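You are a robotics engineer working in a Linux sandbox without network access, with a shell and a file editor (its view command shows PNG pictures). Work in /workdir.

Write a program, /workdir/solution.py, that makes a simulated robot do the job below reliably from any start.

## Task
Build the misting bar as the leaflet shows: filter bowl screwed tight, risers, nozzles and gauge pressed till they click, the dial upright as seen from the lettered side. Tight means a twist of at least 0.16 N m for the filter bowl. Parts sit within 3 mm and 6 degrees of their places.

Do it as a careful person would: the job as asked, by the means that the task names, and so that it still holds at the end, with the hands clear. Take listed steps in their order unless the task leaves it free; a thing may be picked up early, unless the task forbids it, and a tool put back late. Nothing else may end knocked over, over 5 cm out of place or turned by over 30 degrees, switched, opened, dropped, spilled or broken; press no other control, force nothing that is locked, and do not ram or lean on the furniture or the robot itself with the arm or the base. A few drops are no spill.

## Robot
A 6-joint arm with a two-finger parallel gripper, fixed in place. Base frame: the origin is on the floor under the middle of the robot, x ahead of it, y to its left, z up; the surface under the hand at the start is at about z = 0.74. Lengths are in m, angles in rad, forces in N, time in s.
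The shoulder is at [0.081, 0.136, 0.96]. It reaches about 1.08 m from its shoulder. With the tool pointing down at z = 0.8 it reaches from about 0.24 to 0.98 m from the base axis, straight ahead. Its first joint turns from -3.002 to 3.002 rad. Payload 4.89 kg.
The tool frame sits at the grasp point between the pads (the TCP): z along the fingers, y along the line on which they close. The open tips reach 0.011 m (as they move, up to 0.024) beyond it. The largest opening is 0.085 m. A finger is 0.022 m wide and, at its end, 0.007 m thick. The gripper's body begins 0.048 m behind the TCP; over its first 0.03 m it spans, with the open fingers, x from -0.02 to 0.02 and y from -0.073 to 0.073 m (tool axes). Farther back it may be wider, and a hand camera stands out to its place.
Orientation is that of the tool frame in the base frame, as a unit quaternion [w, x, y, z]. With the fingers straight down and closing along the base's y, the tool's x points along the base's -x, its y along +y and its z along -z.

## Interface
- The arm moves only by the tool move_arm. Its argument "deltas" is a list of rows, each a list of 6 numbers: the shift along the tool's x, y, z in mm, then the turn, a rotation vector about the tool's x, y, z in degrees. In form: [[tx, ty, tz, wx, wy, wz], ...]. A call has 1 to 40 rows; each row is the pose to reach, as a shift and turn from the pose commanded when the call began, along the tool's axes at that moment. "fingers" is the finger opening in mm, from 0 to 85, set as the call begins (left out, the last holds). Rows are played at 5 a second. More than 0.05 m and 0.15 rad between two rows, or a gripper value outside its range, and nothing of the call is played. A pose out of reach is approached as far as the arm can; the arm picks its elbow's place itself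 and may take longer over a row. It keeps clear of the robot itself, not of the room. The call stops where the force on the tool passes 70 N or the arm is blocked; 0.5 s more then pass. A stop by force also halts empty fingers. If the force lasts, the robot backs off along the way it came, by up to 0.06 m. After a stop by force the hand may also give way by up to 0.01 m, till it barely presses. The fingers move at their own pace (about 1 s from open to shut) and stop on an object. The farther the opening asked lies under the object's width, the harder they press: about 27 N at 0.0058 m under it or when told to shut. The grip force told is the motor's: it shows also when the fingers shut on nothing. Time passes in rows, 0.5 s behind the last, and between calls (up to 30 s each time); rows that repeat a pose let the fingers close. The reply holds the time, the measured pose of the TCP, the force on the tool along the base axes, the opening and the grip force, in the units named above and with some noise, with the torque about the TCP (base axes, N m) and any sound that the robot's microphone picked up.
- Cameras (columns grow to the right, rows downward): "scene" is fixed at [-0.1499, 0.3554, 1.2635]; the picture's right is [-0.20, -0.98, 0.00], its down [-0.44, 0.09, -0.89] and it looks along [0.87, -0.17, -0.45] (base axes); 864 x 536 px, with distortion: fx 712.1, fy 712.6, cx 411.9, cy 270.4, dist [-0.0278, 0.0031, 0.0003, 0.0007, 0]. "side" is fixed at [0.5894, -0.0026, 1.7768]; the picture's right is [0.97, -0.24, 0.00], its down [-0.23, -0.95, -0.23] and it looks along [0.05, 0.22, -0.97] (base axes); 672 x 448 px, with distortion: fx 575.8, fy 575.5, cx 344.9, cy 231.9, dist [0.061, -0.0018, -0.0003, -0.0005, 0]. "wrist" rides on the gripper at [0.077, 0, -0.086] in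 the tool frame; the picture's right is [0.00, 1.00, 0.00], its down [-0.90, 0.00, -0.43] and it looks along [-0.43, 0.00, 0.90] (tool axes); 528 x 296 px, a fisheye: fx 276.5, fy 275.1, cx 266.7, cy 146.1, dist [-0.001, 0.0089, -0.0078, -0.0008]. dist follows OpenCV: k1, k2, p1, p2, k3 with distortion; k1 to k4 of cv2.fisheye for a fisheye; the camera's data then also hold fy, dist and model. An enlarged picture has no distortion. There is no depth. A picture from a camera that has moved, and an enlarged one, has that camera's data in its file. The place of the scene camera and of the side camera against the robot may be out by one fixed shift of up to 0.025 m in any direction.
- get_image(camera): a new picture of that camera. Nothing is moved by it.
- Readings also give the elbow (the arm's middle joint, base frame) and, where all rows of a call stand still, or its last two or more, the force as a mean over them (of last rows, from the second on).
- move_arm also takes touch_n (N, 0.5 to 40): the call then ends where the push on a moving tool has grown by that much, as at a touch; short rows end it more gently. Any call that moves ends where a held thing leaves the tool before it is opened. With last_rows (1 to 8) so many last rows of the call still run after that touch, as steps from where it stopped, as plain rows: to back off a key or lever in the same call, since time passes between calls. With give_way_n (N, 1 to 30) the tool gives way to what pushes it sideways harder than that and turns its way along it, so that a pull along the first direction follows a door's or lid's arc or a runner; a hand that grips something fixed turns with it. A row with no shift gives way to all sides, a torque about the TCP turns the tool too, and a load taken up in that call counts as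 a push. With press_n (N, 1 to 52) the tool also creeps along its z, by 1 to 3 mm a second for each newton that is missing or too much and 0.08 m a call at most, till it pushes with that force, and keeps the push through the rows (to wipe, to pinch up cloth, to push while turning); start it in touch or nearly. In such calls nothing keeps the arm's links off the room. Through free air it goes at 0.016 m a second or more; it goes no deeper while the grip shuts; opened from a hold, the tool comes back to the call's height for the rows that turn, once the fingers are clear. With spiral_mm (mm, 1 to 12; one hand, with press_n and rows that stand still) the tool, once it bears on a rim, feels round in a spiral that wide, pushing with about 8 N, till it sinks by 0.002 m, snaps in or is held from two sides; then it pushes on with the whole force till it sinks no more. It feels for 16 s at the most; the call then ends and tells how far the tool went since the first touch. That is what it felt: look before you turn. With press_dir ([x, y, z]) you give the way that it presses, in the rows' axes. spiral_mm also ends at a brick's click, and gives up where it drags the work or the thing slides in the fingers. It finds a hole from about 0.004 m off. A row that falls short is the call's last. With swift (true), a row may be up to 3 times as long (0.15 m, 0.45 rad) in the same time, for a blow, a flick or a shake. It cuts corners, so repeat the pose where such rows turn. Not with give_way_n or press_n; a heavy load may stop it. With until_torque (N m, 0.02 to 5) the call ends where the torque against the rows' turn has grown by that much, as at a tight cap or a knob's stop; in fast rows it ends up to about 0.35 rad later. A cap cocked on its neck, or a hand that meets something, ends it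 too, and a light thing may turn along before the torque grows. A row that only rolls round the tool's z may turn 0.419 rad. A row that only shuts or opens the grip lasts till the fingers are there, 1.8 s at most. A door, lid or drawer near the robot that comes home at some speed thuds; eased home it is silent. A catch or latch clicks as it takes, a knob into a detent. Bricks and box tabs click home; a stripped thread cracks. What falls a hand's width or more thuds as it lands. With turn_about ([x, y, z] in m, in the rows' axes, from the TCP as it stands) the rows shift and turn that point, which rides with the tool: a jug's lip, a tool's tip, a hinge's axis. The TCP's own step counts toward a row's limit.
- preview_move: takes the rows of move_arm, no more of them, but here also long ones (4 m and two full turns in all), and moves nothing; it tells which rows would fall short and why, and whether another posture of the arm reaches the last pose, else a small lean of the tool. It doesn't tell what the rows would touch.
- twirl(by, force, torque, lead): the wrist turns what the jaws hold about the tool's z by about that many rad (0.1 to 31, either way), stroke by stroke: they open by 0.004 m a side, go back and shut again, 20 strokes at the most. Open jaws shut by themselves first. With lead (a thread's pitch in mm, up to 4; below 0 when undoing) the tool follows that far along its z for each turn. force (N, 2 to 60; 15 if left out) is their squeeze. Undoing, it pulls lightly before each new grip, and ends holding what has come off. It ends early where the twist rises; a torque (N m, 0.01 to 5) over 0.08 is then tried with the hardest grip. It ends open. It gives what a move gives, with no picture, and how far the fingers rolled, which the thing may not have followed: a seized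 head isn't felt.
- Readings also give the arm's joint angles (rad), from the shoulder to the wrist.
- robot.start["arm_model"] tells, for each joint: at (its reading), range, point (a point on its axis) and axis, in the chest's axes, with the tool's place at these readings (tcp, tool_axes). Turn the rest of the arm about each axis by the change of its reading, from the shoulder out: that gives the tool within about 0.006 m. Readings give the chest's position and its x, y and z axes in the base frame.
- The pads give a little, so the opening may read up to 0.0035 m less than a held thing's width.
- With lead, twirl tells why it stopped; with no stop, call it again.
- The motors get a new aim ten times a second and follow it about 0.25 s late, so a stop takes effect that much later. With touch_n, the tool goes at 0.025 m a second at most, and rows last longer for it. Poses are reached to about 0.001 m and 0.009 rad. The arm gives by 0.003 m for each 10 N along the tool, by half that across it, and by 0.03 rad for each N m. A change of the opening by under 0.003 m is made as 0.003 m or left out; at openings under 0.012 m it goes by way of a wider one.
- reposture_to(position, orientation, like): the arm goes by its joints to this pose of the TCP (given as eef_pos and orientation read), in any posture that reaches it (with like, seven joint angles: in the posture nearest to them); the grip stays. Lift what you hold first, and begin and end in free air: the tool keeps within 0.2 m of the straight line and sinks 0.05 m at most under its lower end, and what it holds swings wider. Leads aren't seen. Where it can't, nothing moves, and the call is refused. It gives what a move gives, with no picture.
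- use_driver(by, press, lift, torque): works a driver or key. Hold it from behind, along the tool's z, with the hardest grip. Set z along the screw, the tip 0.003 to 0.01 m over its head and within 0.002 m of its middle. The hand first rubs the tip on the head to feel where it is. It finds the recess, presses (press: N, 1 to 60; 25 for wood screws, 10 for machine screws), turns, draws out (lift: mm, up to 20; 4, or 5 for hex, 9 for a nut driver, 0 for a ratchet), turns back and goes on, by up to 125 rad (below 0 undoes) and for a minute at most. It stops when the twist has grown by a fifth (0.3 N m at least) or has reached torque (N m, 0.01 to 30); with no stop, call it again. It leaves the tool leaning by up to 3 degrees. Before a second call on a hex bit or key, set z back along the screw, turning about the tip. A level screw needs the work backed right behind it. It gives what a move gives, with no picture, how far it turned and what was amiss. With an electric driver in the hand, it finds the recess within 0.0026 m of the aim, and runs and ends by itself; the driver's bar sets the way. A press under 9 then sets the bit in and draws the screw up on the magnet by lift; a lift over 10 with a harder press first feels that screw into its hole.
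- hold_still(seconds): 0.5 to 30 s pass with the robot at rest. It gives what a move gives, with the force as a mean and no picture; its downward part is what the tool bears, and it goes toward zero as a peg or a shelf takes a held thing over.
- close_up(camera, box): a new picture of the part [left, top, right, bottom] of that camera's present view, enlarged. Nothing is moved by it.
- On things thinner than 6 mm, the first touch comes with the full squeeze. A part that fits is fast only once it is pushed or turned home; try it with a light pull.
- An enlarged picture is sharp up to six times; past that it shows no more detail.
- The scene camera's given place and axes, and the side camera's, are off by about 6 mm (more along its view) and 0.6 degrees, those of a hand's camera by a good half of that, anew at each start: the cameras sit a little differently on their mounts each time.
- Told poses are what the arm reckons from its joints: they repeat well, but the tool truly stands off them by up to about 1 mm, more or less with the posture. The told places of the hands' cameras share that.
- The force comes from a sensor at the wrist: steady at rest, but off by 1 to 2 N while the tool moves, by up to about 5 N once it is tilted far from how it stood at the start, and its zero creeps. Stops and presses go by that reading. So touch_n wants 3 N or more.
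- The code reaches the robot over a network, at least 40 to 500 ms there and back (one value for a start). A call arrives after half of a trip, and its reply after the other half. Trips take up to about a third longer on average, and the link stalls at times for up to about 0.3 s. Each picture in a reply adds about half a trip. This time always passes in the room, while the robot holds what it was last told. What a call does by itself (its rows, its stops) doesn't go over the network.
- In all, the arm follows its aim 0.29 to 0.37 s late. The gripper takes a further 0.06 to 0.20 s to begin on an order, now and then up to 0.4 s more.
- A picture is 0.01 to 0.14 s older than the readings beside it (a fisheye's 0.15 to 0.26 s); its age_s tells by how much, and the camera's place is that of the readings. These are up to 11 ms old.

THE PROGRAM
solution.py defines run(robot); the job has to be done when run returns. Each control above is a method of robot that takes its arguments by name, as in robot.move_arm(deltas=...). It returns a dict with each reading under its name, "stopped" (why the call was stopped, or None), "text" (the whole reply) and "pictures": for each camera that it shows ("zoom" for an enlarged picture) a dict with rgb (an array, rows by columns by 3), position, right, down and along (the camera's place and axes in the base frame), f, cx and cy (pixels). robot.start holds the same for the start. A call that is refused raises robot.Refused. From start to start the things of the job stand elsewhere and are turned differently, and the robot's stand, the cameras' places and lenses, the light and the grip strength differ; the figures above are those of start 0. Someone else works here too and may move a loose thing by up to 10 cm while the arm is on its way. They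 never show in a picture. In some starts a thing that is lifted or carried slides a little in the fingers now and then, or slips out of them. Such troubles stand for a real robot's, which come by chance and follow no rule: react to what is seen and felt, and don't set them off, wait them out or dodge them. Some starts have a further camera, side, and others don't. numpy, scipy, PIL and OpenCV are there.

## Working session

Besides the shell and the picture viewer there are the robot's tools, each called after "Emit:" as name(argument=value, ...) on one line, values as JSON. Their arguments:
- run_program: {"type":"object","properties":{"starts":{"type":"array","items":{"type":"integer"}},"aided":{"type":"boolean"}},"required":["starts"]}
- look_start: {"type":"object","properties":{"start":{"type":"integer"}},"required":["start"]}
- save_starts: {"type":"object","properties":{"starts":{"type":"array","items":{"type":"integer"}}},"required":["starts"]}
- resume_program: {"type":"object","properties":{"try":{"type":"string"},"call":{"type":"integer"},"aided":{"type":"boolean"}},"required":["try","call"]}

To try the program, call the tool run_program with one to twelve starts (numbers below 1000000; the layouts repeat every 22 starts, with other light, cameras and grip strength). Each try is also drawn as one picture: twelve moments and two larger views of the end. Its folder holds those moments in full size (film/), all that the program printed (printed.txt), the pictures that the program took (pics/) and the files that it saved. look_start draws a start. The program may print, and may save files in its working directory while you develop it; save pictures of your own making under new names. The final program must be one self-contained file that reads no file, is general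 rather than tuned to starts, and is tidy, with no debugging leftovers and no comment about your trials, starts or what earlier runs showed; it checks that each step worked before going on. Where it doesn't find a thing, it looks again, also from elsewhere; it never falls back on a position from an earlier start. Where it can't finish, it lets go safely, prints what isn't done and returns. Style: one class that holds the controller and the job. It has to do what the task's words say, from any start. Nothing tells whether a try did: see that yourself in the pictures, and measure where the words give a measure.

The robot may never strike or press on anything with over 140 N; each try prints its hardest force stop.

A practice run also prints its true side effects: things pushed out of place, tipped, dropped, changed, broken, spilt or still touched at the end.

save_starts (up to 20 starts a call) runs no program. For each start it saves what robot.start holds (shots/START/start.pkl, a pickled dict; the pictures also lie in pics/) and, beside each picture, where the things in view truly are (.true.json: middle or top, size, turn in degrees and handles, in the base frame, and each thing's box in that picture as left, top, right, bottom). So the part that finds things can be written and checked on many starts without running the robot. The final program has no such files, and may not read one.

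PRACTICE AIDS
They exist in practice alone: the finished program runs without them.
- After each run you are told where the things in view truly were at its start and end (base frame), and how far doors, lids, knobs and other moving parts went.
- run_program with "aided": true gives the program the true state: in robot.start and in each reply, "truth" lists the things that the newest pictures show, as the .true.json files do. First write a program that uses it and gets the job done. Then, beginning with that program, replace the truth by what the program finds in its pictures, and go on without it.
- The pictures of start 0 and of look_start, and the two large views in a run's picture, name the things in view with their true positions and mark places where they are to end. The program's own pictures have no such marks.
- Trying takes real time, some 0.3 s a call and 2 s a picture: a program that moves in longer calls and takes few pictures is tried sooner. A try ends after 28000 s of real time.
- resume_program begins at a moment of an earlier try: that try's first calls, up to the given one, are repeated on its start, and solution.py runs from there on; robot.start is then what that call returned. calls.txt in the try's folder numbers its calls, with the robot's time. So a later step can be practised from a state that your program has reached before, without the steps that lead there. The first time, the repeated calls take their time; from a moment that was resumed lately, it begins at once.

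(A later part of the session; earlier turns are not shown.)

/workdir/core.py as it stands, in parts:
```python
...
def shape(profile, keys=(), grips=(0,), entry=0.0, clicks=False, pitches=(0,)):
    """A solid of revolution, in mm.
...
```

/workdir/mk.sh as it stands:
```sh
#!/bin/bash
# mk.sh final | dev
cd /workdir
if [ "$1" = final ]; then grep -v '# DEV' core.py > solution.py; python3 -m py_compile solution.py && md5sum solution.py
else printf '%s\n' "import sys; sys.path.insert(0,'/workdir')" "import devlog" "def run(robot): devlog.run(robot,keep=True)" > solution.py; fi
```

Emit:
run_program(starts=[4024,4025,4026,4027,4028,4029,4030,4031,4032,4033])

```text
start 4024: the program ran to its end; ended at 1376 s after 547 calls; force stops 0; side effects: none; picture: runs/064_start4024/film.png
truly, at the start (base frame, m): nozzle strainer middle [0.734, 0.722, 0.752], turned 121.0 degrees; nozzle strainer middle [0.54, 0.53, 0.752], turned -58.0 degrees; nozzle strainer middle [0.35, 0.547, 0.752], turned 127.0 degrees; nozzle strainer middle [0.396, 0.545, 0.752], turned -128.0 degrees; filter cartridge middle [0.756, 0.777, 0.763], turned 65.0 degrees; blue riser middle [0.308, 0.6, 0.799], turned 0.0 degrees; blue mist nozzle middle [0.184, 0.737, 0.751], turned 80.0 degrees; red riser middle [0.204, 0.6, 0.784], turned 0.0 degrees; red mist nozzle middle [0.258, 0.742, 0.751], turned -79.0 degrees; green riser middle [0.256, 0.6, 0.807], turned 0.0 degrees; green mist nozzle middle [0.139, 0.91, 0.751], turned 137.0 degrees; yellow riser middle [0.36, 0.6, 0.792], turned 0.0 degrees; yellow mist nozzle middle [0.156, 0.634, 0.751], turned 81.0 degrees; pressure gauge middle [0.491, 0.525, 0.761], turned 81.0 degrees; filter bowl middle [0.622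, 0.536, 0.762], turned -42.0 degrees; pot riser middle [-0.076, 0.585, 0.75], turned 0.0 degrees
truly, at the end (base frame, m): nozzle strainer middle [0.329, 0.73, 0.874], turned 137.0 degrees; nozzle strainer middle [0.384, 0.73, 0.844], turned -41.0 degrees; nozzle strainer middle [0.494, 0.729, 0.859], turned 104.0 degrees; nozzle strainer middle [0.44, 0.729, 0.889], turned -128.0 degrees; filter cartridge middle [0.616, 0.729, 0.809], turned 66.0 degrees; blue riser middle [0.329, 0.73, 0.828], turned 1.0 degrees; blue mist nozzle middle [0.329, 0.73, 0.881], turned -84.0 degrees; red riser middle [0.384, 0.73, 0.813], turned 1.0 degrees; red mist nozzle middle [0.384, 0.729, 0.851], turned -65.0 degrees; green riser middle [0.439, 0.73, 0.835], turned 1.0 degrees; green mist nozzle middle [0.164, 0.924, 0.751], turned 107.0 degrees; yellow riser middle [0.494, 0.729, 0.82], turned 1.0 degrees; yellow mist nozzle middle [0.494, 0.729, 0.866], turned -38.0 degrees; pressure gauge middle [0.552, 0.729, 0.799], turned -1.0 degrees; filter bowl middle [0.616, 0.729, 0.809], turned -102.0 degrees; leaflet middle [0.404, 0.921, 0.873], turned 0.0 degrees
gauge: it is not where it was
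green nozzle: the way is blocked
green nozzle: it is not where it was
green nozzle: there is no way to grasp it
green nozzle: there is no way to grasp it
green nozzle: there is no way to grasp it
green nozzle: there is no way to grasp it
green nozzle: there is no way to grasp it
green nozzle: there is no way to grasp it
green nozzle: there is no way to grasp it
green nozzle: there is no way to grasp it
green nozzle: there is no way to grasp it
green nozzle: there is no way to grasp it
green nozzle: there is no way to grasp it
green nozzle: there is no way to grasp it
green nozzle: there is no way to grasp it
green nozzle: there is no way to grasp it
green nozzle: there is no way to grasp it
green nozzle: there is no way to grasp it
green nozzle: there is no way to grasp it
green nozzle: there is no way to grasp it
green nozzle: there is no way to grasp it
green nozzle: there is no way to grasp it
green nozzle: there is no way to grasp it
green nozzle: there is no way to grasp it
Not fitted: green nozzle.

start 4025: the program ran to its end; ended at 748 s after 340 calls; force stops 0; side effects: none; picture: runs/064_start4025/film.png
truly, at the start (base frame, m): nozzle strainer middle [0.165, -0.479, 0.752], turned 162.0 degrees; nozzle strainer middle [0.528, -0.218, 0.752], turned -48.0 degrees; nozzle strainer middle [0.245, -0.476, 0.752], turned -75.0 degrees; nozzle strainer middle [0.218, -0.829, 0.752], turned 96.0 degrees; filter cartridge middle [0.3, -0.372, 0.763], turned -15.0 degrees; blue riser middle [0.419, -0.359, 0.799], turned -135.0 degrees; blue mist nozzle middle [0.538, -0.352, 0.751], turned -67.0 degrees; red riser middle [0.492, -0.286, 0.784], turned -135.0 degrees; red mist nozzle middle [0.359, -0.484, 0.751], turned 119.0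 degrees; green riser middle [0.455, -0.322, 0.807], turned -135.0 degrees; green mist nozzle middle [0.493, -0.632, 0.751], turned 1.0 degrees; yellow riser middle [0.382, -0.396, 0.792], turned -135.0 degrees; yellow mist nozzle middle [0.572, -0.39, 0.751], turned -48.0 degrees; pressure gauge middle [0.573, -0.535, 0.761], turned -1.0 degrees; filter bowl middle [0.18, -0.75, 0.762], turned 110.0 degrees
truly, at the end (base frame, m): nozzle strainer middle [0.495, -0.466, 0.874], turned -171.0 degrees; nozzle strainer middle [0.417, -0.544, 0.889], turned -78.0 degrees; nozzle strainer middle [0.379, -0.583, 0.859], turned -60.0 degrees; nozzle strainer middle [0.456, -0.504, 0.844], turned 111.0 degrees; filter cartridge middle [0.292, -0.669, 0.809], turned -15.0 degrees; blue riser middle [0.496, -0.466, 0.828], turned -135.0 degrees; blue mist nozzle middle [0.496, -0.466, 0.881], turned 114.0 degrees; red riser middle [0.457, -0.505, 0.813], turned -151.0 degrees; red mist nozzle middle [0.457, -0.505, 0.851], turned 149.0 degrees; green riser middle [0.418, -0.544, 0.835], turned -150.0 degrees; green mist nozzle middle [0.418, -0.544, 0.896], turned 77.0 degrees; yellow riser middle [0.379, -0.582, 0.82], turned -134.0 degrees; yellow mist nozzle middle [0.379, -0.582, 0.866], turned 116.0 degrees; pressure gauge middle [0.338, -0.623, 0.799], turned -135.0 degrees; filter bowl middle [0.293, -0.669, 0.809], turned 145.0 degrees; misting manifold middle [0.388, -0.574, 0.77], turned -135.0 degrees
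The misting bar is built.

start 4026: the program ran to its end; ended at 845 s after 381 calls; force stops 0; side effects: none; picture: runs/064_start4026/film.png
truly, at the start (base frame, m): nozzle strainer middle [0.87, 0.11, 0.752], turned 108.0 degrees; nozzle strainer middle [0.683, 0.105, 0.752], turned 121.0 degrees; nozzle strainer middle [0.956, 0.25, 0.752], turned 73.0 degrees; nozzle strainer middle [0.803, 0.36, 0.752], turned -39.0 degrees; filter cartridge middle [0.629, 0.128, 0.763], turned 88.0 degrees; blue riser middle [0.536, 0.313, 0.799], turned -45.0 degrees; blue mist nozzle middle [0.398, 0.353, 0.751], turned 58.0 degrees; red riser middle [0.462, 0.386, 0.784], turned -45.0 degrees; red mist nozzle middle [0.667, 0.254, 0.751], turned 3.0 degrees; green riser middle [0.499, 0.349, 0.807], turned -45.0 degrees; green mist nozzle middle [0.591, 0.447, 0.751], turned 101.0 degrees; yellow riser middle [0.573, 0.276, 0.792], turned -45.0 degrees; yellow mist nozzle middle [0.519, 0.384, 0.751], turned -65.0 degrees; pressure gauge middle [0.733, 0.165, 0.761], turned -177.0 degrees; filter bowl middle [0.835, 0.032, 0.762], turned -43.0 degrees; pumice jug middle [0.364, 0.493, 0.803], turned -135.0 degrees
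truly, at the end (base frame, m): nozzle strainer middle [0.643, 0.389, 0.874], turned 139.0 degrees; nozzle strainer middle [0.682, 0.351, 0.844], turned 136.0 degrees; nozzle strainer middle [0.76, 0.273, 0.859], turned 88.0 degrees; nozzle strainer middle [0.721, 0.312, 0.889], turned -39.0 degrees; filter cartridge middle [0.846, 0.186, 0.809], turned 88.0 degrees; blue riser middle [0.643, 0.39, 0.828], turned -45.0 degrees; blue mist nozzle middle [0.643, 0.389, 0.881], turned -107.0 degrees; red riser middle [0.682, 0.351, 0.813], turned -60.0 degrees; red mist nozzle middle [0.681, 0.35, 0.851], turned -109.0 degrees; green riser middle [0.72, 0.312, 0.835], turned -60.0 degrees; green mist nozzle middle [0.72, 0.312, 0.896], turned 161.0 degrees; yellow riser middle [0.759, 0.273, 0.82], turned -45.0 degrees; yellow mist nozzle middle [0.759, 0.273, 0.866], turned 137.0 degrees; pressure gauge middle [0.8, 0.232, 0.799], turned -45.0 degrees; filter bowl middle [0.846, 0.187, 0.809], turned -160.0 degrees; misting manifold middle [0.751, 0.282, 0.77], turned -45.0 degrees
The misting bar is built.

start 4027: the program ran to its end; ended at 1205 s after 625 calls; force stops 0; side effects: none; picture: runs/064_start4027/film.png
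truly, at the start (base frame, m): nozzle strainer middle [0.325, 0.75, 0.752], turned 90.0 degrees; nozzle strainer middle [0.394, 0.751, 0.752], turned 36.0 degrees; nozzle strainer middle [0.444, 0.676, 0.759], turned -45.0 degrees; nozzle strainer middle [0.611, 0.616, 0.752], turned -27.0 degrees; filter cartridge middle [0.661, 0.757, 0.763], turned -107.0 degrees; blue riser middle [0.258, 0.7, 0.799], turned 0.0 degrees; blue mist nozzle middle [0.032, 0.853, 0.751], turned -95.0 degrees; red riser middle [0.154, 0.7, 0.784], turned 0.0 degrees; red mist nozzle middle [0.196, 0.882, 0.751], turned 3.0 degrees; green riser middle [0.206, 0.7, 0.807], turned 0.0 degrees; green mist nozzle middle [0.101, 0.819, 0.751], turned -38.0 degrees; yellow riser middle [0.31, 0.7, 0.792], turned 0.0 degrees; yellow mist nozzle middle [0.173, 0.831, 0.751], turned 88.0 degrees; pressure gauge middle [0.353, 0.638, 0.761], turned 167.0 degrees; filter bowl middle [0.683, 0.833, 0.762], turned 13.0 degrees
truly, at the end (base frame, m): nozzle strainer middle [0.389, 0.831, 0.889], turned 119.0 degrees; nozzle strainer middle [0.279, 0.83, 0.874], turned 51.0 degrees; nozzle strainer middle [0.334, 0.831, 0.844], turned -32.0 degrees; nozzle strainer middle [0.445, 0.83, 0.859], turned -27.0 degrees; filter cartridge middle [0.566, 0.83, 0.809], turned -91.0 degrees; blue riser middle [0.279, 0.83, 0.828], turned 1.0 degrees; blue mist nozzle middle [0.279, 0.83, 0.881], turned 86.0 degrees; red riser middle [0.334, 0.83, 0.813], turned -15.0 degrees; red mist nozzle middle [0.334, 0.83, 0.851], turned -89.0 degrees; green riser middle [0.389, 0.83, 0.835], turned 0.0 degrees; green mist nozzle middle [0.389, 0.83, 0.896], turned -179.0 degrees; yellow riser middle [0.444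, 0.83, 0.82], turned 0.0 degrees; yellow mist nozzle middle [0.444, 0.83, 0.866], turned -111.0 degrees; pressure gauge middle [0.502, 0.83, 0.799], turned 1.0 degrees; filter bowl middle [0.566, 0.83, 0.809], turned -137.0 degrees; misting manifold middle [0.432, 0.83, 0.77], turned 0.0 degrees
The misting bar is built.

start 4028: the program ran to its end; ended at 862 s after 449 calls; force stops 0; side effects: none; picture: runs/064_start4028/film.png
truly, at the start (base frame, m): nozzle strainer middle [0.659, 0.007, 0.752], turned 25.0 degrees; nozzle strainer middle [0.58, -0.281, 0.752], turned -64.0 degrees; nozzle strainer middle [0.778, -0.471, 0.752], turned -125.0 degrees; nozzle strainer middle [0.753, -0.567, 0.752], turned -37.0 degrees; filter cartridge middle [0.498, -0.413, 0.763], turned 165.0 degrees; blue riser middle [0.55, -0.058, 0.799], turned -90.0 degrees; blue mist nozzle middle [0.447, -0.046, 0.751], turned -77.0 degrees; red riser middle [0.55, 0.046, 0.784], turned -90.0 degrees; red mist nozzle middle [0.707, -0.008, 0.751], turned 100.0 degrees; green riser middle [0.55, -0.006, 0.807], turned -90.0 degrees; green mist nozzle middle [0.736, 0.064, 0.751], turned -160.0 degrees; yellow riser middle [0.55, -0.11, 0.792], turned -90.0 degrees; yellow mist nozzle middle [0.601, -0.039, 0.751], turned 82.0 degrees; pressure gauge middle [0.47, -0.114, 0.761], turned 152.0 degrees; filter bowl middle [0.564, -0.529, 0.762], turned 75.0 degrees; misting manifold middle [0.68, -0.232, 0.77], turned -90.0 degrees
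truly, at the end (base frame, m): nozzle strainer middle [0.679, -0.19, 0.889], turned 10.0 degrees; nozzle strainer middle [0.68, -0.134, 0.844], turned -41.0 degrees; nozzle strainer middle [0.68, -0.079, 0.874], turned -113.0 degrees; nozzle strainer middle [0.68, -0.245, 0.859], turned -22.0 degrees; filter cartridge middle [0.679, -0.366, 0.809], turned 180.0 degrees; blue riser middle [0.68, -0.079, 0.828], turned -90.0 degrees; blue mist nozzle middle [0.68, -0.079, 0.881], turned 178.0 degrees; red riser middle [0.68, -0.134, 0.813], turned 119.0 degrees; red mist nozzle middle [0.68, -0.134, 0.851], turned 177.0 degrees; green riser middle [0.68, -0.189, 0.835], turned -103.0 degrees; green mist nozzle middle [0.68, -0.189, 0.896], turned 124.0 degrees; yellow riser middle [0.68, -0.244, 0.82], turned -90.0 degrees; yellow mist nozzle middle [0.679, -0.244, 0.866], turned 163.0 degrees; pressure gauge middle [0.68, -0.302, 0.799], turned -90.0 degrees; filter bowl middle [0.68, -0.366, 0.809], turned 63.0 degrees; misting manifold middle [0.68, -0.232, 0.77], turned -90.0 degrees
bowl: it is not where it was
red riser: it slipped out of the fingers
red nozzle: it is not in its seat
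The misting bar is built.

start 4029: the program ran to its end; ended at 795 s after 378 calls; force stops 0; side effects: none; picture: runs/064_start4029/film.png
truly, at the start (base frame, m): nozzle strainer middle [0.347, -0.737, 0.752], turned -16.0 degrees; nozzle strainer middle [0.223, -0.758, 0.752], turned 78.0 degrees; nozzle strainer middle [0.365, -0.42, 0.752], turned -66.0 degrees; nozzle strainer middle [0.26, -0.794, 0.752], turned 18.0 degrees; filter cartridge middle [0.266, -0.337, 0.763], turned -102.0 degrees; blue riser middle [0.419, -0.288, 0.799], turned -135.0 degrees; blue mist nozzle middle [0.645, -0.373, 0.751], turned -121.0 degrees; red riser middle [0.492, -0.215, 0.784], turned -135.0 degrees; red mist nozzle middle [0.345, -0.27, 0.751], turned 91.0 degrees; green riser middle [0.455, -0.252, 0.807], turned -135.0 degrees; green mist nozzle middle [0.514, -0.305, 0.751], turned 63.0 degrees; yellow riser middle [0.382, -0.325, 0.792], turned -135.0 degrees; yellow mist nozzle middle [0.478, -0.595, 0.751], turned -20.0 degrees; pressure gauge middle [0.63, -0.278, 0.761], turned -90.0 degrees; filter bowl middle [0.125, -0.591, 0.762], turned 137.0 degrees; pumice jug middle [0.599, -0.117, 0.803], turned 135.0 degrees
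truly, at the end (base frame, m): nozzle strainer middle [0.496, -0.395, 0.874], turned 14.0 degrees; nozzle strainer middle [0.379, -0.511, 0.859], turned 94.0 degrees; nozzle strainer middle [0.457, -0.434, 0.844], turned -51.0 degrees; nozzle strainer middle [0.418, -0.473, 0.889], turned 34.0 degrees; filter cartridge middle [0.292, -0.597, 0.809], turned -103.0 degrees; blue riser middle [0.496, -0.395, 0.828], turned -135.0 degrees; blue mist nozzle middle [0.496, -0.395, 0.881], turned -104.0 degrees; red riser middle [0.457, -0.434, 0.813], turned -150.0 degrees; red mist nozzle middle [0.457, -0.434, 0.851], turned -88.0 degrees; green riser middle [0.418, -0.473, 0.835], turned -148.0 degrees; green mist nozzle middle [0.418, -0.473, 0.896], turned -85.0 degrees; yellow riser middle [0.379, -0.512, 0.82], turned -149.0 degrees; yellow mist nozzle middle [0.379, -0.512, 0.866], turned 121.0 degrees; pressure gauge middle [0.338, -0.553, 0.799], turned -135.0 degrees; filter bowl middle [0.292, -0.598, 0.809], turned 128.0 degrees; misting manifold middle [0.388, -0.503, 0.77], turned -135.0 degrees
The misting bar is built.

start 4030: the program ran to its end; ended at 736 s after 367 calls; force stops 0; side effects: none; picture: runs/064_start4030/film.png
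truly, at the start (base frame, m): nozzle strainer middle [0.35, 0.511, 0.752], turned 172.0 degrees; nozzle strainer middle [0.668, 0.778, 0.752], turned 33.0 degrees; nozzle strainer middle [0.423, 0.513, 0.752], turned -143.0 degrees; nozzle strainer middle [0.653, 0.537, 0.752], turned -73.0 degrees; filter cartridge middle [0.666, 0.684, 0.763], turned -119.0 degrees; blue riser middle [0.258, 0.6, 0.799], turned 0.0 degrees; blue mist nozzle middle [0.202, 0.527, 0.751], turned -5.0 degrees; red riser middle [0.154, 0.6, 0.784], turned 0.0 degrees; red mist nozzle middle [0.182, 0.699, 0.751], turned -80.0 degrees; green riser middle [0.206, 0.6, 0.807], turned 0.0 degrees; green mist nozzle middle [0.446, 0.653, 0.751], turned -34.0 degrees; yellow riser middle [0.31, 0.6, 0.792], turned 0.0 degrees; yellow mist nozzle middle [0.146, 0.771, 0.751], turned 109.0 degrees; pressure gauge middle [0.124, 0.698, 0.761], turned 134.0 degrees; filter bowl middle [0.615, 0.857, 0.762], turned 9.0 degrees
truly, at the end (base frame, m): nozzle strainer middle [0.445, 0.731, 0.859], turned 173.0 degrees; nozzle strainer middle [0.39, 0.73, 0.889], turned 48.0 degrees; nozzle strainer middle [0.279, 0.73, 0.874], turned -128.0 degrees; nozzle strainer middle [0.334, 0.73, 0.844], turned -45.0 degrees; filter cartridge middle [0.566, 0.731, 0.809], turned -118.0 degrees; blue riser middle [0.279, 0.73, 0.828], turned 0.0 degrees; blue mist nozzle middle [0.279, 0.73, 0.881], turned -96.0 degrees; red riser middle [0.334, 0.73, 0.813], turned -15.0 degrees; red mist nozzle middle [0.334, 0.73, 0.851], turned -112.0 degrees; green riser middle [0.389, 0.73, 0.835], turned -15.0 degrees; green mist nozzle middle [0.389, 0.73, 0.896], turned -95.0 degrees; yellow riser middle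 [0.444, 0.73, 0.82], turned 0.0 degrees; yellow mist nozzle middle [0.444, 0.73, 0.866], turned -117.0 degrees; pressure gauge middle [0.502, 0.731, 0.799], turned -1.0 degrees; filter bowl middle [0.566, 0.731, 0.809], turned -159.0 degrees; misting manifold middle [0.432, 0.73, 0.77], turned 0.0 degrees
The misting bar is built.

start 4031: the program ran to its end; ended at 774 s after 393 calls; force stops 0; side effects: none; picture: runs/064_start4031/film.png
truly, at the start (base frame, m): nozzle strainer middle [0.798, 0.641, 0.752], turned -104.0 degrees; nozzle strainer middle [0.684, 0.574, 0.752], turned -176.0 degrees; nozzle strainer middle [0.677, 0.63, 0.752], turned 35.0 degrees; nozzle strainer middle [0.56, 0.652, 0.752], turned -135.0 degrees; filter cartridge middle [0.493, 0.528, 0.763], turned 114.0 degrees; blue riser middle [0.308, 0.6, 0.799], turned 0.0 degrees; blue mist nozzle middle [0.434, 0.538, 0.751], turned 57.0 degrees; red riser middle [0.204, 0.6, 0.784], turned 0.0 degrees; red mist nozzle middle [0.186, 0.694, 0.751], turned 113.0 degrees; green riser middle [0.256, 0.6, 0.807], turned 0.0 degrees; green mist nozzle middle [0.163, 0.532, 0.751], turned 117.0 degrees; yellow riser middle [0.36, 0.6, 0.792], turned 0.0 degrees; yellow mist nozzle middle [0.337, 0.505, 0.751], turned -23.0 degrees; pressure gauge middle [0.501, 0.832, 0.761], turned -25.0 degrees; filter bowl middle [0.757, 0.733, 0.762], turned 11.0 degrees; pumice jug middle [0.059, 0.606, 0.803], turned -90.0 degrees
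truly, at the end (base frame, m): nozzle strainer middle [0.494, 0.731, 0.859], turned -93.0 degrees; nozzle strainer middle [0.384, 0.731, 0.844], turned -145.0 degrees; nozzle strainer middle [0.329, 0.731, 0.874], turned 65.0 degrees; nozzle strainer middle [0.439, 0.73, 0.889], turned -121.0 degrees; filter cartridge middle [0.616, 0.731, 0.809], turned 129.0 degrees; blue riser middle [0.329, 0.73, 0.828], turned 0.0 degrees; blue mist nozzle middle [0.329, 0.73, 0.881], turned -93.0 degrees; red riser middle [0.384, 0.73, 0.813], turned -15.0 degrees; red mist nozzle middle [0.384, 0.73, 0.851], turned -83.0 degrees; green riser middle [0.439, 0.73, 0.835], turned 1.0 degrees; green mist nozzle middle [0.439, 0.73, 0.896], turned -139.0 degrees; yellow riser middle [0.494, 0.73, 0.82], turned 1.0 degrees; yellow mist nozzle middle [0.494, 0.73, 0.866], turned -113.0 degrees; pressure gauge middle [0.552, 0.73, 0.799], turned 0.0 degrees; filter bowl middle [0.616, 0.73, 0.809], turned -145.0 degrees; misting manifold middle [0.481, 0.73, 0.77], turned 0.0 degrees
The misting bar is built.

start 4032: the program ran to its end; ended at 761 s after 346 calls; force stops 0; side effects: none; picture: runs/064_start4032/film.png
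truly, at the start (base frame, m): nozzle strainer middle [0.452, 0.826, 0.752], turned 41.0 degrees; nozzle strainer middle [0.652, 0.626, 0.752], turned 141.0 degrees; nozzle strainer middle [0.439, 0.545, 0.752], turned 69.0 degrees; nozzle strainer middle [0.583, 0.505, 0.752], turned 61.0 degrees; filter cartridge middle [0.669, 0.739, 0.763], turned 159.0 degrees; blue riser middle [0.258, 0.6, 0.799], turned 0.0 degrees; blue mist nozzle middle [0.287, 0.817, 0.751], turned -28.0 degrees; red riser middle [0.154, 0.6, 0.784], turned 0.0 degrees; red mist nozzle middle [0.119, 0.659, 0.751], turned -11.0 degrees; green riser middle [0.206, 0.6, 0.807], turned 0.0 degrees; green mist nozzle middle [0.378, 0.515, 0.751], turned -109.0 degrees; yellow riser middle [0.31, 0.6, 0.792], turned 0.0 degrees; yellow mist nozzle middle [0.151, 0.525, 0.751], turned 98.0 degrees; pressure gauge middle [0.183, 0.784, 0.761], turned 45.0 degrees; filter bowl middle [0.695, 0.551, 0.762], turned 147.0 degrees; pumice jug middle [0.009, 0.606, 0.803], turned -90.0 degrees
truly, at the end (base frame, m): nozzle strainer middle [0.389, 0.73, 0.889], turned 42.0 degrees; nozzle strainer middle [0.279, 0.73, 0.874], turned 171.0 degrees; nozzle strainer middle [0.334, 0.729, 0.844], turned 83.0 degrees; nozzle strainer middle [0.444, 0.73, 0.859], turned 76.0 degrees; filter cartridge middle [0.565, 0.73, 0.809], turned 158.0 degrees; blue riser middle [0.279, 0.73, 0.828], turned 0.0 degrees; blue mist nozzle middle [0.279, 0.73, 0.881], turned -89.0 degrees; red riser middle [0.334, 0.73, 0.813], turned -16.0 degrees; red mist nozzle middle [0.334, 0.73, 0.851], turned -101.0 degrees; green riser middle [0.389, 0.73, 0.835], turned -15.0 degrees; green mist nozzle middle [0.389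, 0.73, 0.896], turned -124.0 degrees; yellow riser middle [0.444, 0.73, 0.82], turned 0.0 degrees; yellow mist nozzle middle [0.444, 0.73, 0.866], turned -111.0 degrees; pressure gauge middle [0.502, 0.73, 0.799], turned 0.0 degrees; filter bowl middle [0.566, 0.73, 0.809], turned -61.0 degrees; misting manifold middle [0.432, 0.73, 0.77], turned 0.0 degrees
The misting bar is built.

start 4033: the program ran to its end; ended at 848 s after 407 calls; force stops 0; side effects: none; picture: runs/064_start4033/film.png
truly, at the start (base frame, m): nozzle strainer middle [0.054, 0.712, 0.752], turned -97.0 degrees; nozzle strainer middle [0.093, 0.749, 0.752], turned 116.0 degrees; nozzle strainer middle [0.498, 0.695, 0.752], turned 59.0 degrees; nozzle strainer middle [0.379, 0.701, 0.752], turned -76.0 degrees; filter cartridge middle [0.604, 0.643, 0.763], turned 140.0 degrees; blue riser middle [0.158, 0.65, 0.799], turned 0.0 degrees; blue mist nozzle middle [0.043, 0.811, 0.751], turned -130.0 degrees; red riser middle [0.054, 0.65, 0.784], turned 0.0 degrees; red mist nozzle middle [0.268, 0.886, 0.751], turned 27.0 degrees; green riser middle [0.106, 0.65, 0.807], turned 0.0 degrees; green mist nozzle middle [-0.015, 0.935, 0.751], turned 95.0 degrees; yellow riser middle [0.21, 0.65, 0.792], turned 0.0 degrees; yellow mist nozzle middle [0.288, 0.558, 0.751], turned -130.0 degrees; pressure gauge middle [0.134, 0.565, 0.761], turned 51.0 degrees; filter bowl middle [0.376, 0.572, 0.762], turned -117.0 degrees; misting manifold middle [0.332, 0.78, 0.77], turned 0.0 degrees
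truly, at the end (base frame, m): nozzle strainer middle [0.289, 0.78, 0.889], turned -112.0 degrees; nozzle strainer middle [0.179, 0.78, 0.874], turned 116.0 degrees; nozzle strainer middle [0.344, 0.78, 0.859], turned 69.0 degrees; nozzle strainer middle [0.234, 0.78, 0.844], turned -60.0 degrees; filter cartridge middle [0.466, 0.779, 0.809], turned 156.0 degrees; blue riser middle [0.179, 0.78, 0.828], turned 0.0 degrees; blue mist nozzle middle [0.179, 0.78, 0.881], turned -99.0 degrees; red riser middle [0.234, 0.78, 0.813], turned -16.0 degrees; red mist nozzle middle [0.234, 0.779, 0.851], turned -58.0 degrees; green riser middle [0.289, 0.78, 0.835], turned -15.0 degrees; green mist nozzle middle [0.289, 0.779, 0.896], turned -165.0 degrees; yellow riser middle [0.344, 0.779, 0.82], turned 1.0 degrees; yellow mist nozzle middle [0.344, 0.779, 0.866], turned -85.0 degrees; pressure gauge middle [0.402, 0.779, 0.799], turned 0.0 degrees; filter bowl middle [0.466, 0.779, 0.809], turned -103.0 degrees; misting manifold middle [0.331, 0.779, 0.77], turned 0.0 degrees
cartridge: it is not where it was
The misting bar is built.
```

View /workdir/runs/064_start4024/film.png

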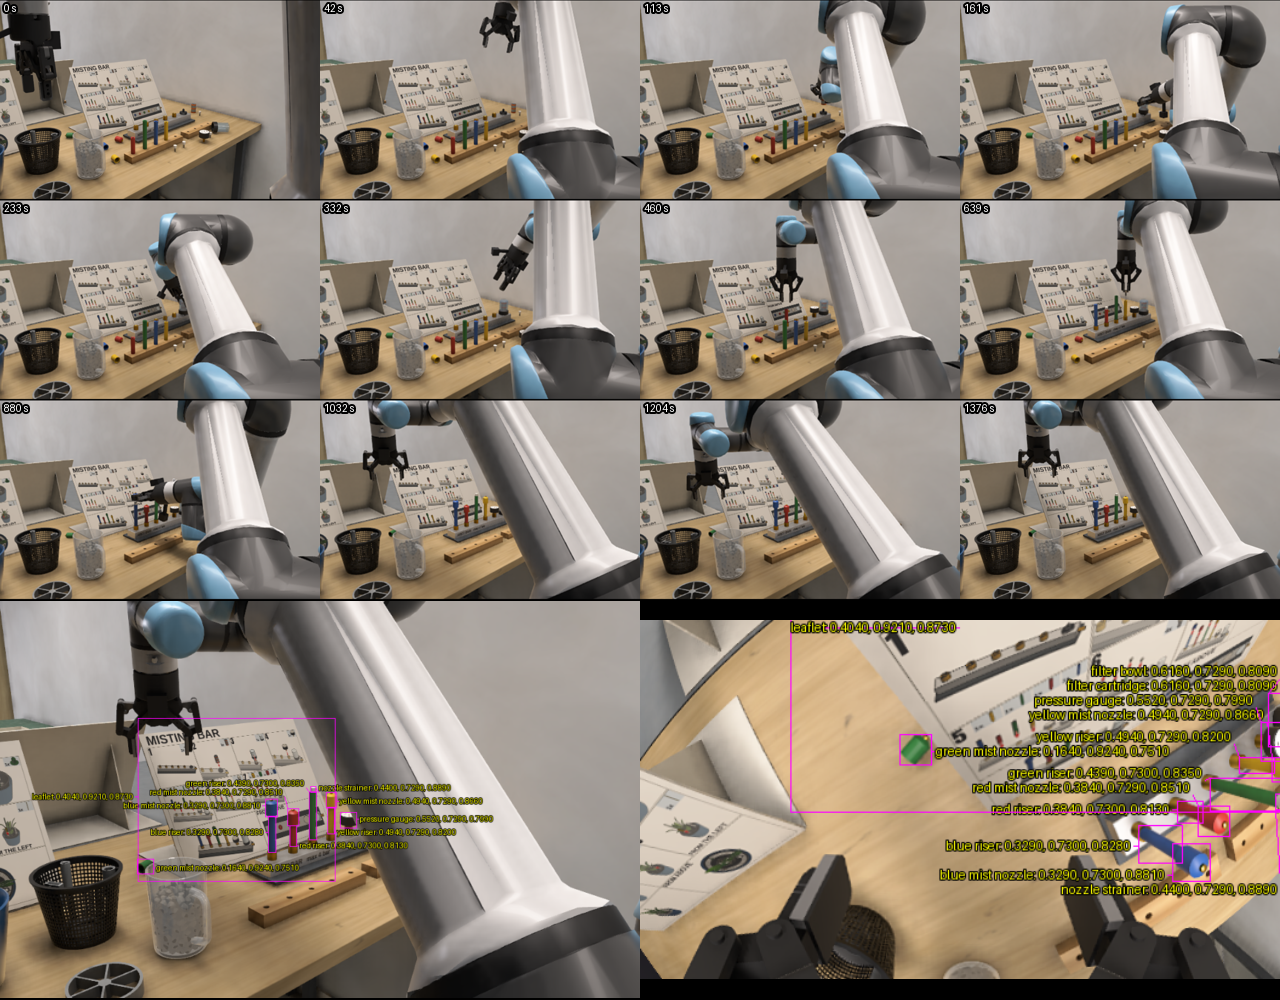

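```bash
cd /workdir && ls runs/064_start4024/pics | wc -l && ls runs/064_start4024/pics | tail -130 | head -70 | tr '\n' ' ' && echo && sed -n 335,400p runs/064_start4024/calls.txt | cut -c1-220; cat devlog.py | head -120
```

```text
328
452_zoom.json 452_zoom.png 455_zoom.json 455_zoom.png 457_zoom.json 457_zoom.png 460_zoom.json 460_zoom.png 462_zoom.json 462_zoom.png 465_zoom.json 465_zoom.png 467_zoom.json 467_zoom.png 471_zoom.json 471_zoom.png 473_zoom.json 473_zoom.png 476_zoom.json 476_zoom.png 478_zoom.json 478_zoom.png 481_zoom.json 481_zoom.png 483_zoom.json 483_zoom.png 485_zoom.json 485_zoom.png 487_zoom.json 487_zoom.png 489_zoom.json 489_zoom.png 491_zoom.json 491_zoom.png 494_zoom.json 494_zoom.png 496_zoom.json 496_zoom.png 498_zoom.json 498_zoom.png 500_zoom.json 500_zoom.png 502_zoom.json 502_zoom.png 504_zoom.json 504_zoom.png 506_zoom.json 506_zoom.png 508_zoom.json 508_zoom.png 510_zoom.json 510_zoom.png 513_zoom.json 513_zoom.png 515_zoom.json 515_zoom.png 518_zoom.json 518_zoom.png 520_zoom.json 520_zoom.png 523_zoom.json 523_zoom.png 525_zoom.json 525_zoom.png 528_zoom.json 528_zoom.png 530_zoom.json 530_zoom.png 534_zoom.json 534_zoom.png 
335 800.0 s close_up
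336 807.6 s move_arm
337 808.1 s close_up
338 810.1 s move_arm
339 810.7 s close_up
340 813.8 s move_arm
341 816.0 s move_arm
342 819.5 s move_arm
343 821.3 s move_arm
344 824.5 s move_arm
345 830.8 s move_arm
346 831.4 s close_up
347 833.6 s move_arm
348 836.6 s move_arm
349 838.8 s move_arm
350 841.6 s move_arm
351 843.0 s move_arm
352 844.5 s move_arm
353 846.7 s move_arm
354 848.7 s move_arm
355 850.8 s move_arm
356 851.4 s close_up
357 856.7 s move_arm
358 857.2 s close_up
359 859.3 s move_arm
360 859.8 s close_up
361 862.6 s move_arm
362 866.5 s move_arm
363 868.6 s move_arm
364 871.8 s move_arm
365 876.8 s move_arm
366 877.2 s close_up
367 879.8 s move_arm
368 882.8 s move_arm
369 885.0 s move_arm
370 887.8 s move_arm
371 889.1 s move_arm
372 890.5 s move_arm
373 892.5 s move_arm
374 894.7 s move_arm
375 896.8 s move_arm
376 897.3 s close_up
377 906.9 s move_arm
378 907.4 s close_up
379 909.5 s move_arm
380 910.0 s close_up
381 916.3 s move_arm
382 919.7 s move_arm
383 924.5 s move_arm
384 927.1 s move_arm
385 929.7 s move_arm
386 933.3 s move_arm
387 942.1 s move_arm
388 942.6 s close_up
389 945.0 s move_arm
390 948.8 s move_arm
391 949.4 s close_up
392 956.6 s move_arm
393 957.2 s close_up
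394 960.4 s move_arm
395 961.0 s close_up
396 963.6 s move_arm
397 964.1 s close_up
398 976.7 s move_arm
399 979.9 s move_arm
400 980.4 s close_up
from core import *
import core, pickle, time, json, os, functools, traceback
from dev import truth_part, overlay
LOG=None
np.set_printoptions(suppress=True,linewidth=200)
def log(*a):
    print(*a,file=LOG,flush=True)
class Proxy:
    def __init__(s,robot,n=0): s.r=robot; s.start=robot.start; s.n=n; s.Refused=robot.Refused; s.truth=[]; s.A=None; s.last=None; s.clock=0; s.pn=0
    def __getattr__(s,name):
        f=getattr(s.r,name)
        def call(**kw):
            try: rep=f(**kw)
            except s.Refused as e:
                log('REFUSED',name,e); raise
            s.n+=1; s.clock=rep.get('clock',s.clock)
            if rep.get('truth'): s.truth=rep['truth']
            if name=='close_up': s.last=rep['pictures']['zoom']; s.pn+=1
            if name=='move_arm':
                o={k:(np.round(v,2).tolist() if k=='press_dir' else round(float(v),2)) for k,v in kw.items() if k not in('deltas','press_dir')}
                A=s.A; P=(np.array(rep['eef_pos'])-A.origin)@A.axes*1e3
                extra={k:v for k,v in rep.items() if k not in('stopped','text','clock','eef_pos','orientation','force','torque','gripper_width','gripper_force','joint angles','elbow','chest position','chest axes','truth','pictures','mean force') and not k.startswith(('joints allow','stopped in'))}
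                log(f"      #{s.n} t{s.clock:.0f} n{len(kw['deltas'])}",o or '',np.round(P,1),'F',np.round(rep['force'],1),'Tz',round(rep['torque'][2],2),'w',round(rep['gripper_width']*1e3,1),(rep['stopped'] or '').replace('stopped in row','STOP').replace('the force on the tool changed by as much as was asked','touch').split('; the comm')[0],extra or '')
            return rep
        return call
class Dev(Assembler):
    def B(s,p): return np.round((p-s.origin)@s.axes*1e3,1)
    def desc(s,p): return f"{p.name} foot{s.B(p.foot)} ax{np.round(p.axis@s.axes,2)} sc{p.score:.2f}"
    def vs(s,p):
        T=[q for q in map(truth_part,s.robot.truth) if q and q.name==p.name]
        if not T: return ''
        q=min(T,key=lambda q:np.linalg.norm(middle(q)-middle(p)))
        return f"err{np.round((middle(p)-middle(q))@s.axes*1e3,1)} {np.degrees(np.arccos(np.clip(p.axis@q.axis,-1,1))):.0f}d"
    def photo(s,*a):
        P=super().photo(*a); P.rgb=s.robot.last['rgb']; P.n=s.robot.n; P.hand=(s.p,s.R,s.width); s.pics=s.pics[-3:]+[P]; return P
    def draw(s,tag,part,pics):
        for P in pics:
            try: cv2.imwrite(f'ov/{P.n:04d}_{tag}.jpg',overlay(s,P,[part]),[1,85])
            except Exception as e: log('draw',e)
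    def dump(s,tag,**kw):
        st={k:v for k,v in s.__dict__.items() if k not in('robot','pics','reply','distances','clutter','rng','views')}
        pics=[Record(**{**P.__dict__,'blurred':{},'tones':None,'classes':None,'near':None}) for P in kw.pop('pics')]
        pickle.dump(dict(state=st,pics=pics,truth=s.robot.truth,**kw),open(f'ov/{s.robot.n:04d}_{tag}.pkl','wb'))
    def study(s,part,*a,**k):
        before=piece(part.name,part.foot,part.axis); n=s.robot.n
        try: return super().study(part,*a,**k)
        finally:
            pics=[P for P in s.pics if P.n>n]; log('   study',s.desc(part),s.vs(part)); s.draw('study',part,pics)
            if s.keep: s.dump('study',pics=pics,part=part,before=before)
    def check_grip(s,*a,**k):
        part=s.held; before=piece(part.name,part.foot,part.axis); g=s.grip; f0=g.foot
        P,seen=super().check_grip(*a,**k)
        log('   grip',s.desc(part),'was',s.vs(before),'moved',np.round((s.grip.foot-f0)*1e3,1),'phi',round(np.degrees(np.arctan2(g.axis[0],-g.axis[2])),1),s.vs(part),f'| still {P.still.score:.2f} best {P.best.score:.2f}',s.vs(P.best)); s.draw('grip',seen,[P])
        if s.keep: s.dump('grip',pics=[P],part=part,before=before)
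        return P,seen
    def plan(s,part,goal,*a,**k):
        t=time.process_time(); r=super().plan(part,goal,*a,**k)
        if r is None: log(f'   plan None {time.process_time()-t:.1f}s'); return r
        ax=part.axis@r.R
        log(f"   plan merit {r.merit:.2f} phi {np.degrees(np.arctan2(ax[0],-ax[2])):.0f} tilt {np.degrees(np.arccos(-r.R[2,2])):.0f} open {r.opening*1e3:.0f}",'' if r.goal is goal else 'VIA '+s.desc(r.goal),f'{time.process_time()-t:.1f}s'); return r
    def dial_error(s,*a):
        e=super().dial_error(*a); log('   dial',round(np.degrees(e),1)); return e
    def checkpoint(s):
        st={k:v for k,v in s.__dict__.items() if k not in('robot','pics','views')}
        pickle.dump(st,open(f'ck_{s.robot.n}.pkl','wb')); log(f'CHECKPOINT {s.robot.n}')
    def install(s,goal):
        if s.only is not None and s.count>=s.only: raise KeyboardInterrupt
        s.count+=1; s.checkpoint(); log('INSTALL',s.desc(goal)); t=s.robot.clock
        r=super().install(goal); log(f'DONE {goal.name} {s.robot.clock-t:.0f}s'); return r
    def survey(s):
        if s.parts: return
        try: super().survey()
        except Exception: log(traceback.format_exc()); raise
        log('SURVEY',np.round(s.origin,4),np.round(s.mount*1e3,1),len(s.parts),'racks',len(s.racks))
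        for p in s.parts: log('   ',s.desc(p))
    def build(s):
        try: return super().build()
        except Exception: log(traceback.format_exc()); raise
    def remeasure(s):
        b=s.bar; t=s.robot.clock; super().remeasure(); T=[q for q in s.robot.truth if 'manifold' in q['name']]
        log('REMEASURE',np.round((s.bar.origin-b.origin)@b.axes*1e3,1),round(np.degrees(np.arcsin(s.bar.axes[:,0]@b.axes[:,1])),2),'truth',T and (np.round((np.array(T[0]['centre'])-s.bar.origin)@b.axes*1e3,1)[:2],T[0]['yaw'],round(np.degrees(np.arctan2(s.bar.axes[1,0],s.bar.axes[0,0])),2)),round(s.robot.clock-t))
    def register(s,*a,**k):
        r=super().register(*a,**k)
        if s.keep and s.distances is not None and a[0]: s.dump('register',pics=a[0],part=s.fittings[0],before=s.fittings[0])
        log('   register',round(r,2)); return r
    def travel(s,goal,width):
        w=s.width if s.held else width; g=s.clearance(goal[None],w,[s.held])[0]; c=s.clearance(np.array([s.q,goal]),max(w,s.width))
        if g<0.0008 or abs(w-s.width)>0.003 and c.min()<0.003: log('   CRAMPED',round(g*1e3,1),np.round(c*1e3,1),round(s.width*1e3),round(w*1e3))
        return super().travel(goal,width)
    hide=()
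    def find_parts(s,names,pics):
        if s.distances is None:
            if s.keep: s.dump('survey',pics=pics,part=s.fittings[0],before=s.fittings[0],clutter=s.clutter)
            names=list(names)
            for n in s.hide: names.remove(n)
        return super().find_parts(names,pics)
    def map_obstacles(s):
        b=s.distances is not None and int((s.distances<0).sum()); t=time.process_time(); super().map_obstacles(); log('   BLOCK',int((s.distances<0).sum()),b,round(time.process_time()-t,1))
    def twist(s,p):
        r=super().twist(p); log('      twist',round(r,2)); return r
def traced(name):
    f=getattr(Dev,name)
    @functools.wraps(f)
    def g(s,*a,**k):
        log('  >',name)
        try: return f(s,*a,**k)
        except RuntimeError as e:
            log('  !',name,e); raise
    setattr(Dev,name,g)
for n in 'locate pick clasp release bring insert secure grip_to_turn roll_free touch_down clear_around push set_dial tighten lay_down set_aside back_off take_stock captive'.split():
    if hasattr(Dev,n): traced(n)
def run(robot,ck=None,only=None,keep=False):
    global LOG
    LOG=open('log.txt','w'); os.makedirs('ov',exist_ok=True); t=time.time()
    R=Proxy(robot,int(ck.split('_')[-1][:-4]) if ck else 0)
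    if ck:
        A=Dev.__new__(Dev); A.__dict__.update(pickle.load(open(ck,'rb'))); A.robot=R; A.views=[]
        for p in A.parts+A.fittings: p.shape=SHAPES[p.name]
        A.note(robot.start)
    else: A=Dev(R)
```

```bash
cd /workdir && sed -n 120,200p devlog.py; cat ms.py; cat t_w.py | head -30; sed -n 400,430p runs/064_start4024/calls.txt | tr '\n' ';'; python3 - <<'E'
import cv2,numpy as np
ns=[388,391,393,395,397,400,402,405,547,545]
import os
ims=[]
for f in sorted(os.listdir('/workdir/runs/064_start4024/pics')):
    if f.endswith('png') and 386<int(f[:3])<412:
        im=cv2.imread('/workdir/runs/064_start4024/pics/'+f); im=cv2.resize(im,(400,int(400*im.shape[0]/im.shape[1]))); c=np.zeros((400,400,3),np.uint8); c[:min(400,len(im))]=im[:400]; cv2.putText(c,f,(5,20),0,0.6,(0,255,255),2); ims.append(c)
ims=ims[:9]
while len(ims)%3: ims.append(ims[0]*0)
cv2.imwrite('/workdir/m.png',np.vstack([np.hstack(ims[i:i+3]) for i in range(0,len(ims),3)]))
E
```

```text
    else: A=Dev(R)
    R.A=A; A.pics=[]; A.only=only; A.count=0; A.keep=keep
    try: A.work() if hasattr(A,'work') else A.build()
    except KeyboardInterrupt: A.checkpoint()
    except Exception: log(traceback.format_exc()); print(traceback.format_exc()[-600:])
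    print(f'calls {R.n} pics {R.pn} clock {R.clock:.0f} real {time.time()-t:.0f} cpu {time.process_time():.0f}')
class Dropper(Dev):
    rng=None; due=False; share=0.35
    def install(s,goal):
        if s.rng is None: s.rng=np.random.default_rng(int(abs(s.origin[0])*1e6))
        s.due=s.rng.random()<(0.3 if 'nozzle' in goal.name or 'riser' in goal.name or 'strainer' in goal.name else 0.5)*s.share/0.35
        return super().install(goal)
    def follow(s,path,**o):
        if s.held and s.due and len(path)>40:
            s.due=False; k=int(len(path)*s.rng.uniform(0.1,0.85)); name=s.held.name
            super().follow(path[:k+2]); log('DROP',s.desc(s.held)); print('DROP',name)
            super().follow(path[k:k+25],fingers=s.width/MM+12); s.wait(2); s.wait(fingers=0)
        return super().follow(path,**o)
    def build(s):
        for k,step in enumerate(s.steps):
            for j,goal in enumerate(step):
                if k>3 and s.undone([s.steps[k-1][j]]) or k==1 and s.undone(s.steps[0]) or not s.undone([goal]): continue
                s.install(goal)
                if s.undone([goal]): log('FAILED',goal.name); print('FAILED',goal.name)
def run_drops(robot,**k):
    global Dev
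    Dev,old=Dropper,Dev
    try: run(robot,**k)
    finally: Dev=old
class Far(Dev):
    done=False; k=0
    def install(s,goal):
        if goal.name=='bowl' and not s.done:
            s.done=True; b=s.loose('bowl')[0]; rng=np.random.default_rng(int(abs(s.origin[0])*1e6)); best=None
            for _ in range(400):
                mid=middle(b)+rng.uniform(0.0,0.12)*heading(rng.uniform(0,6.283)); out=unit((mid-SHOULDER)*[1,1,0]); ax=turn(rng.uniform(-1,1)*UP)@out
                m=piece('bowl',mid-ax*0.033,ax); m.foot[2]+=TABLE_Z-underside(m); sk=s.skin(m); r=np.hypot(*(mid-SHOULDER)[:2])
                if min(s.solids(sk,[b],0.02).min(),s.room(sk).min())<0.015 or not 1.05<r<1.08: continue
                with s.without(b,m): pl=s.choose(m,m)
                if pl and -1.5<pl.merit<-0.6: best=m; log('FAR',r,ax@out,pl.merit); break
            for _ in range(4):
                try:
                    reached=s.pick(s.locate('bowl'),best); s.lay_down(reached)
                    if reached is best: break
                except RuntimeError as e: log('FARFAIL',e); s.back_off(goal)
            log('PLACED',s.desc(b))
        return super().install(goal)
def run_as(cls,robot,**k):
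    global Dev
    Dev,old=cls,Dev
    try: run(robot,**k)
    finally: Dev=old
import cv2,numpy as np,glob,sys
# ms.py run n n n [run n n]
fs=[];r=None
for a in sys.argv[1:]:
    if 'start' in a: r=a
    else:
        c=sorted(glob.glob(f'runs/{r}/ov/*.jpg'),key=lambda f:abs(int(f.split('/')[-1][:4])-int(a)))
        fs+=c[:1]
ims=[cv2.putText(cv2.resize(cv2.imread(f),(300,300)),f.split('/')[1][9:]+' '+f.split('/')[-1][:4],(5,20),0,0.7,(255,255,255),2) for f in fs]
while len(ims)%4: ims.append(0*ims[0])
cv2.imwrite('pics/m.png',np.vstack([np.hstack(ims[i:i+4]) for i in range(0,len(ims),4)])); print(len(fs))
from dev import *
import pickle
def load(f):
    A=mk(); A.__dict__.update(pickle.load(open(f,'rb')))
    for p in A.parts+A.fittings+sum(A.steps,[]): p.shape=SHAPES[p.name]
    return A
if __name__=='__main__':
  for f in ('runs/047_start404/ck_344.pkl','runs/047_start401/ck_498.pkl'):
    A=load(f); p=[q for q in A.loose('strainer') if abs(q.axis[2])<0.5][0]
    print(f,'end',A.table_end,'foot',(p.foot-A.origin)@A.axes,p.axis@A.axes,p.foot,[( (r.middle-A.origin)@A.axes,r.half) for r in A.racks])
    skin=A.samples(p,middle(p)+UP)[:,:3]; print(A.solids(skin,[p]).min(),A.room(skin).min())
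    side=across(p.axis)[0]
    for way in (side,-side,np.cross(side,UP),-np.cross(side,UP)):
        out=[]
        for d in (0.01,0.02,0.035,0.05,0.07):
            m=piece(p.name,p.foot+d*way,p.axis); skin=A.samples(m,middle(m)+UP)[:,:3]
            with A.without(p,m): pl=A.choose(m,m)
            out.append((round(float(A.solids(skin,[p]).min()),4),round(float(A.room(skin).min()),3),pl and round(float(pl.merit),2)))
        print(np.round(way@A.axes,2),out)
400 980.4 s close_up;401 982.5 s move_arm;402 983.0 s close_up;403 988.5 s move_arm;404 992.5 s move_arm;405 993.0 s close_up;406 995.2 s move_arm;407 995.8 s close_up;408 1001.4 s move_arm;409 1009.7 s move_arm;410 1010.1 s close_up;411 1012.4 s move_arm;412 1012.9 s close_up;413 1018.5 s move_arm;414 1022.4 s move_arm;415 1022.9 s close_up;416 1025.0 s move_arm;417 1025.6 s close_up;418 1031.6 s move_arm;419 1035.6 s move_arm;420 1036.2 s close_up;421 1038.3 s move_arm;422 1038.9 s close_up;423 1044.5 s move_arm;424 1048.8 s move_arm;425 1049.3 s close_up;426 1051.5 s move_arm;427 1051.9 s close_up;428 1057.3 s move_arm;429 1063.7 s move_arm;430 1064.3 s close_up;
```

View /workdir/m.png

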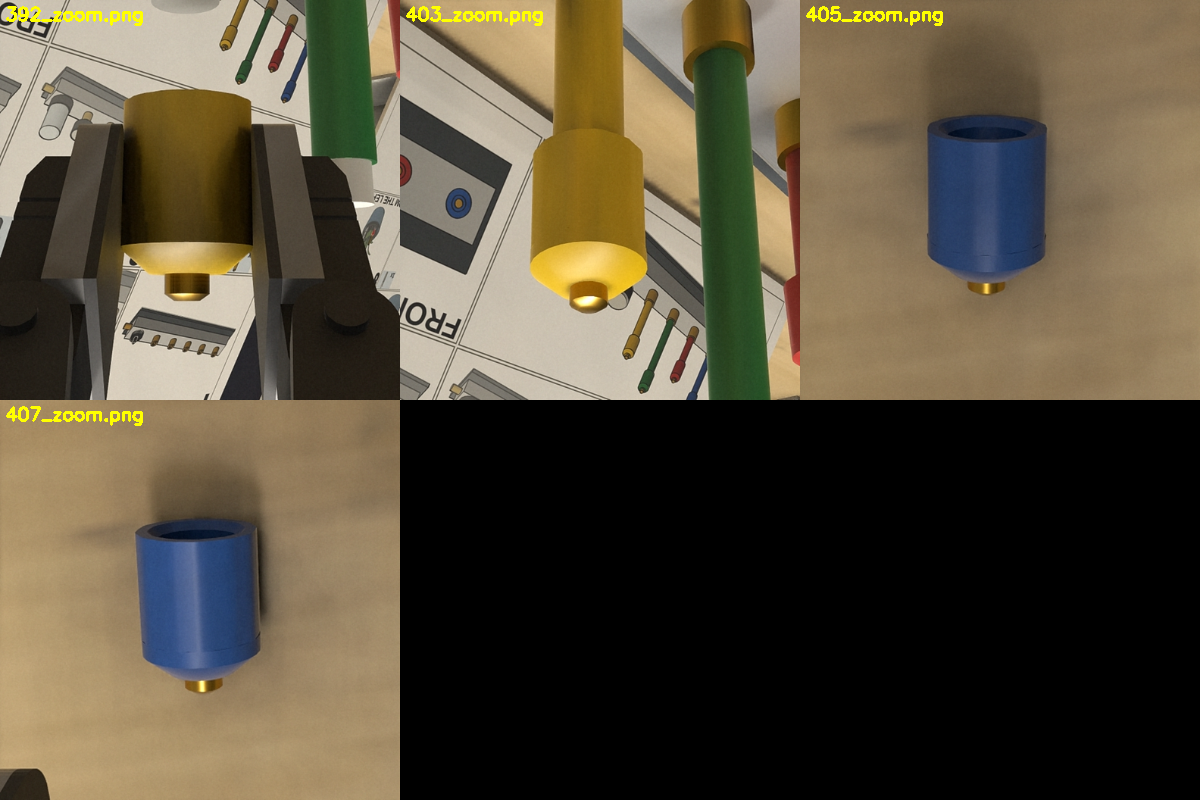

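```bash
cd /workdir && python3 - <<'E'
import cv2,numpy as np
import os
ims=[]
for f in sorted(os.listdir('/workdir/runs/064_start4024/pics')):
    if f.endswith('png') and 418<int(f[:3])<462:
        im=cv2.imread('/workdir/runs/064_start4024/pics/'+f); im=cv2.resize(im,(320,int(320*im.shape[0]/im.shape[1]))); c=np.zeros((320,320,3),np.uint8); c[:min(320,len(im))]=im[:320]; cv2.putText(c,f,(5,20),0,0.6,(0,255,255),2); ims.append(c)
ims=ims[:16]
while len(ims)%4: ims.append(ims[0]*0)
cv2.imwrite('/workdir/m.png',np.vstack([np.hstack(ims[i:i+4]) for i in range(0,len(ims),4)]))
E
./mk.sh dev
```

```text
(no output)
```

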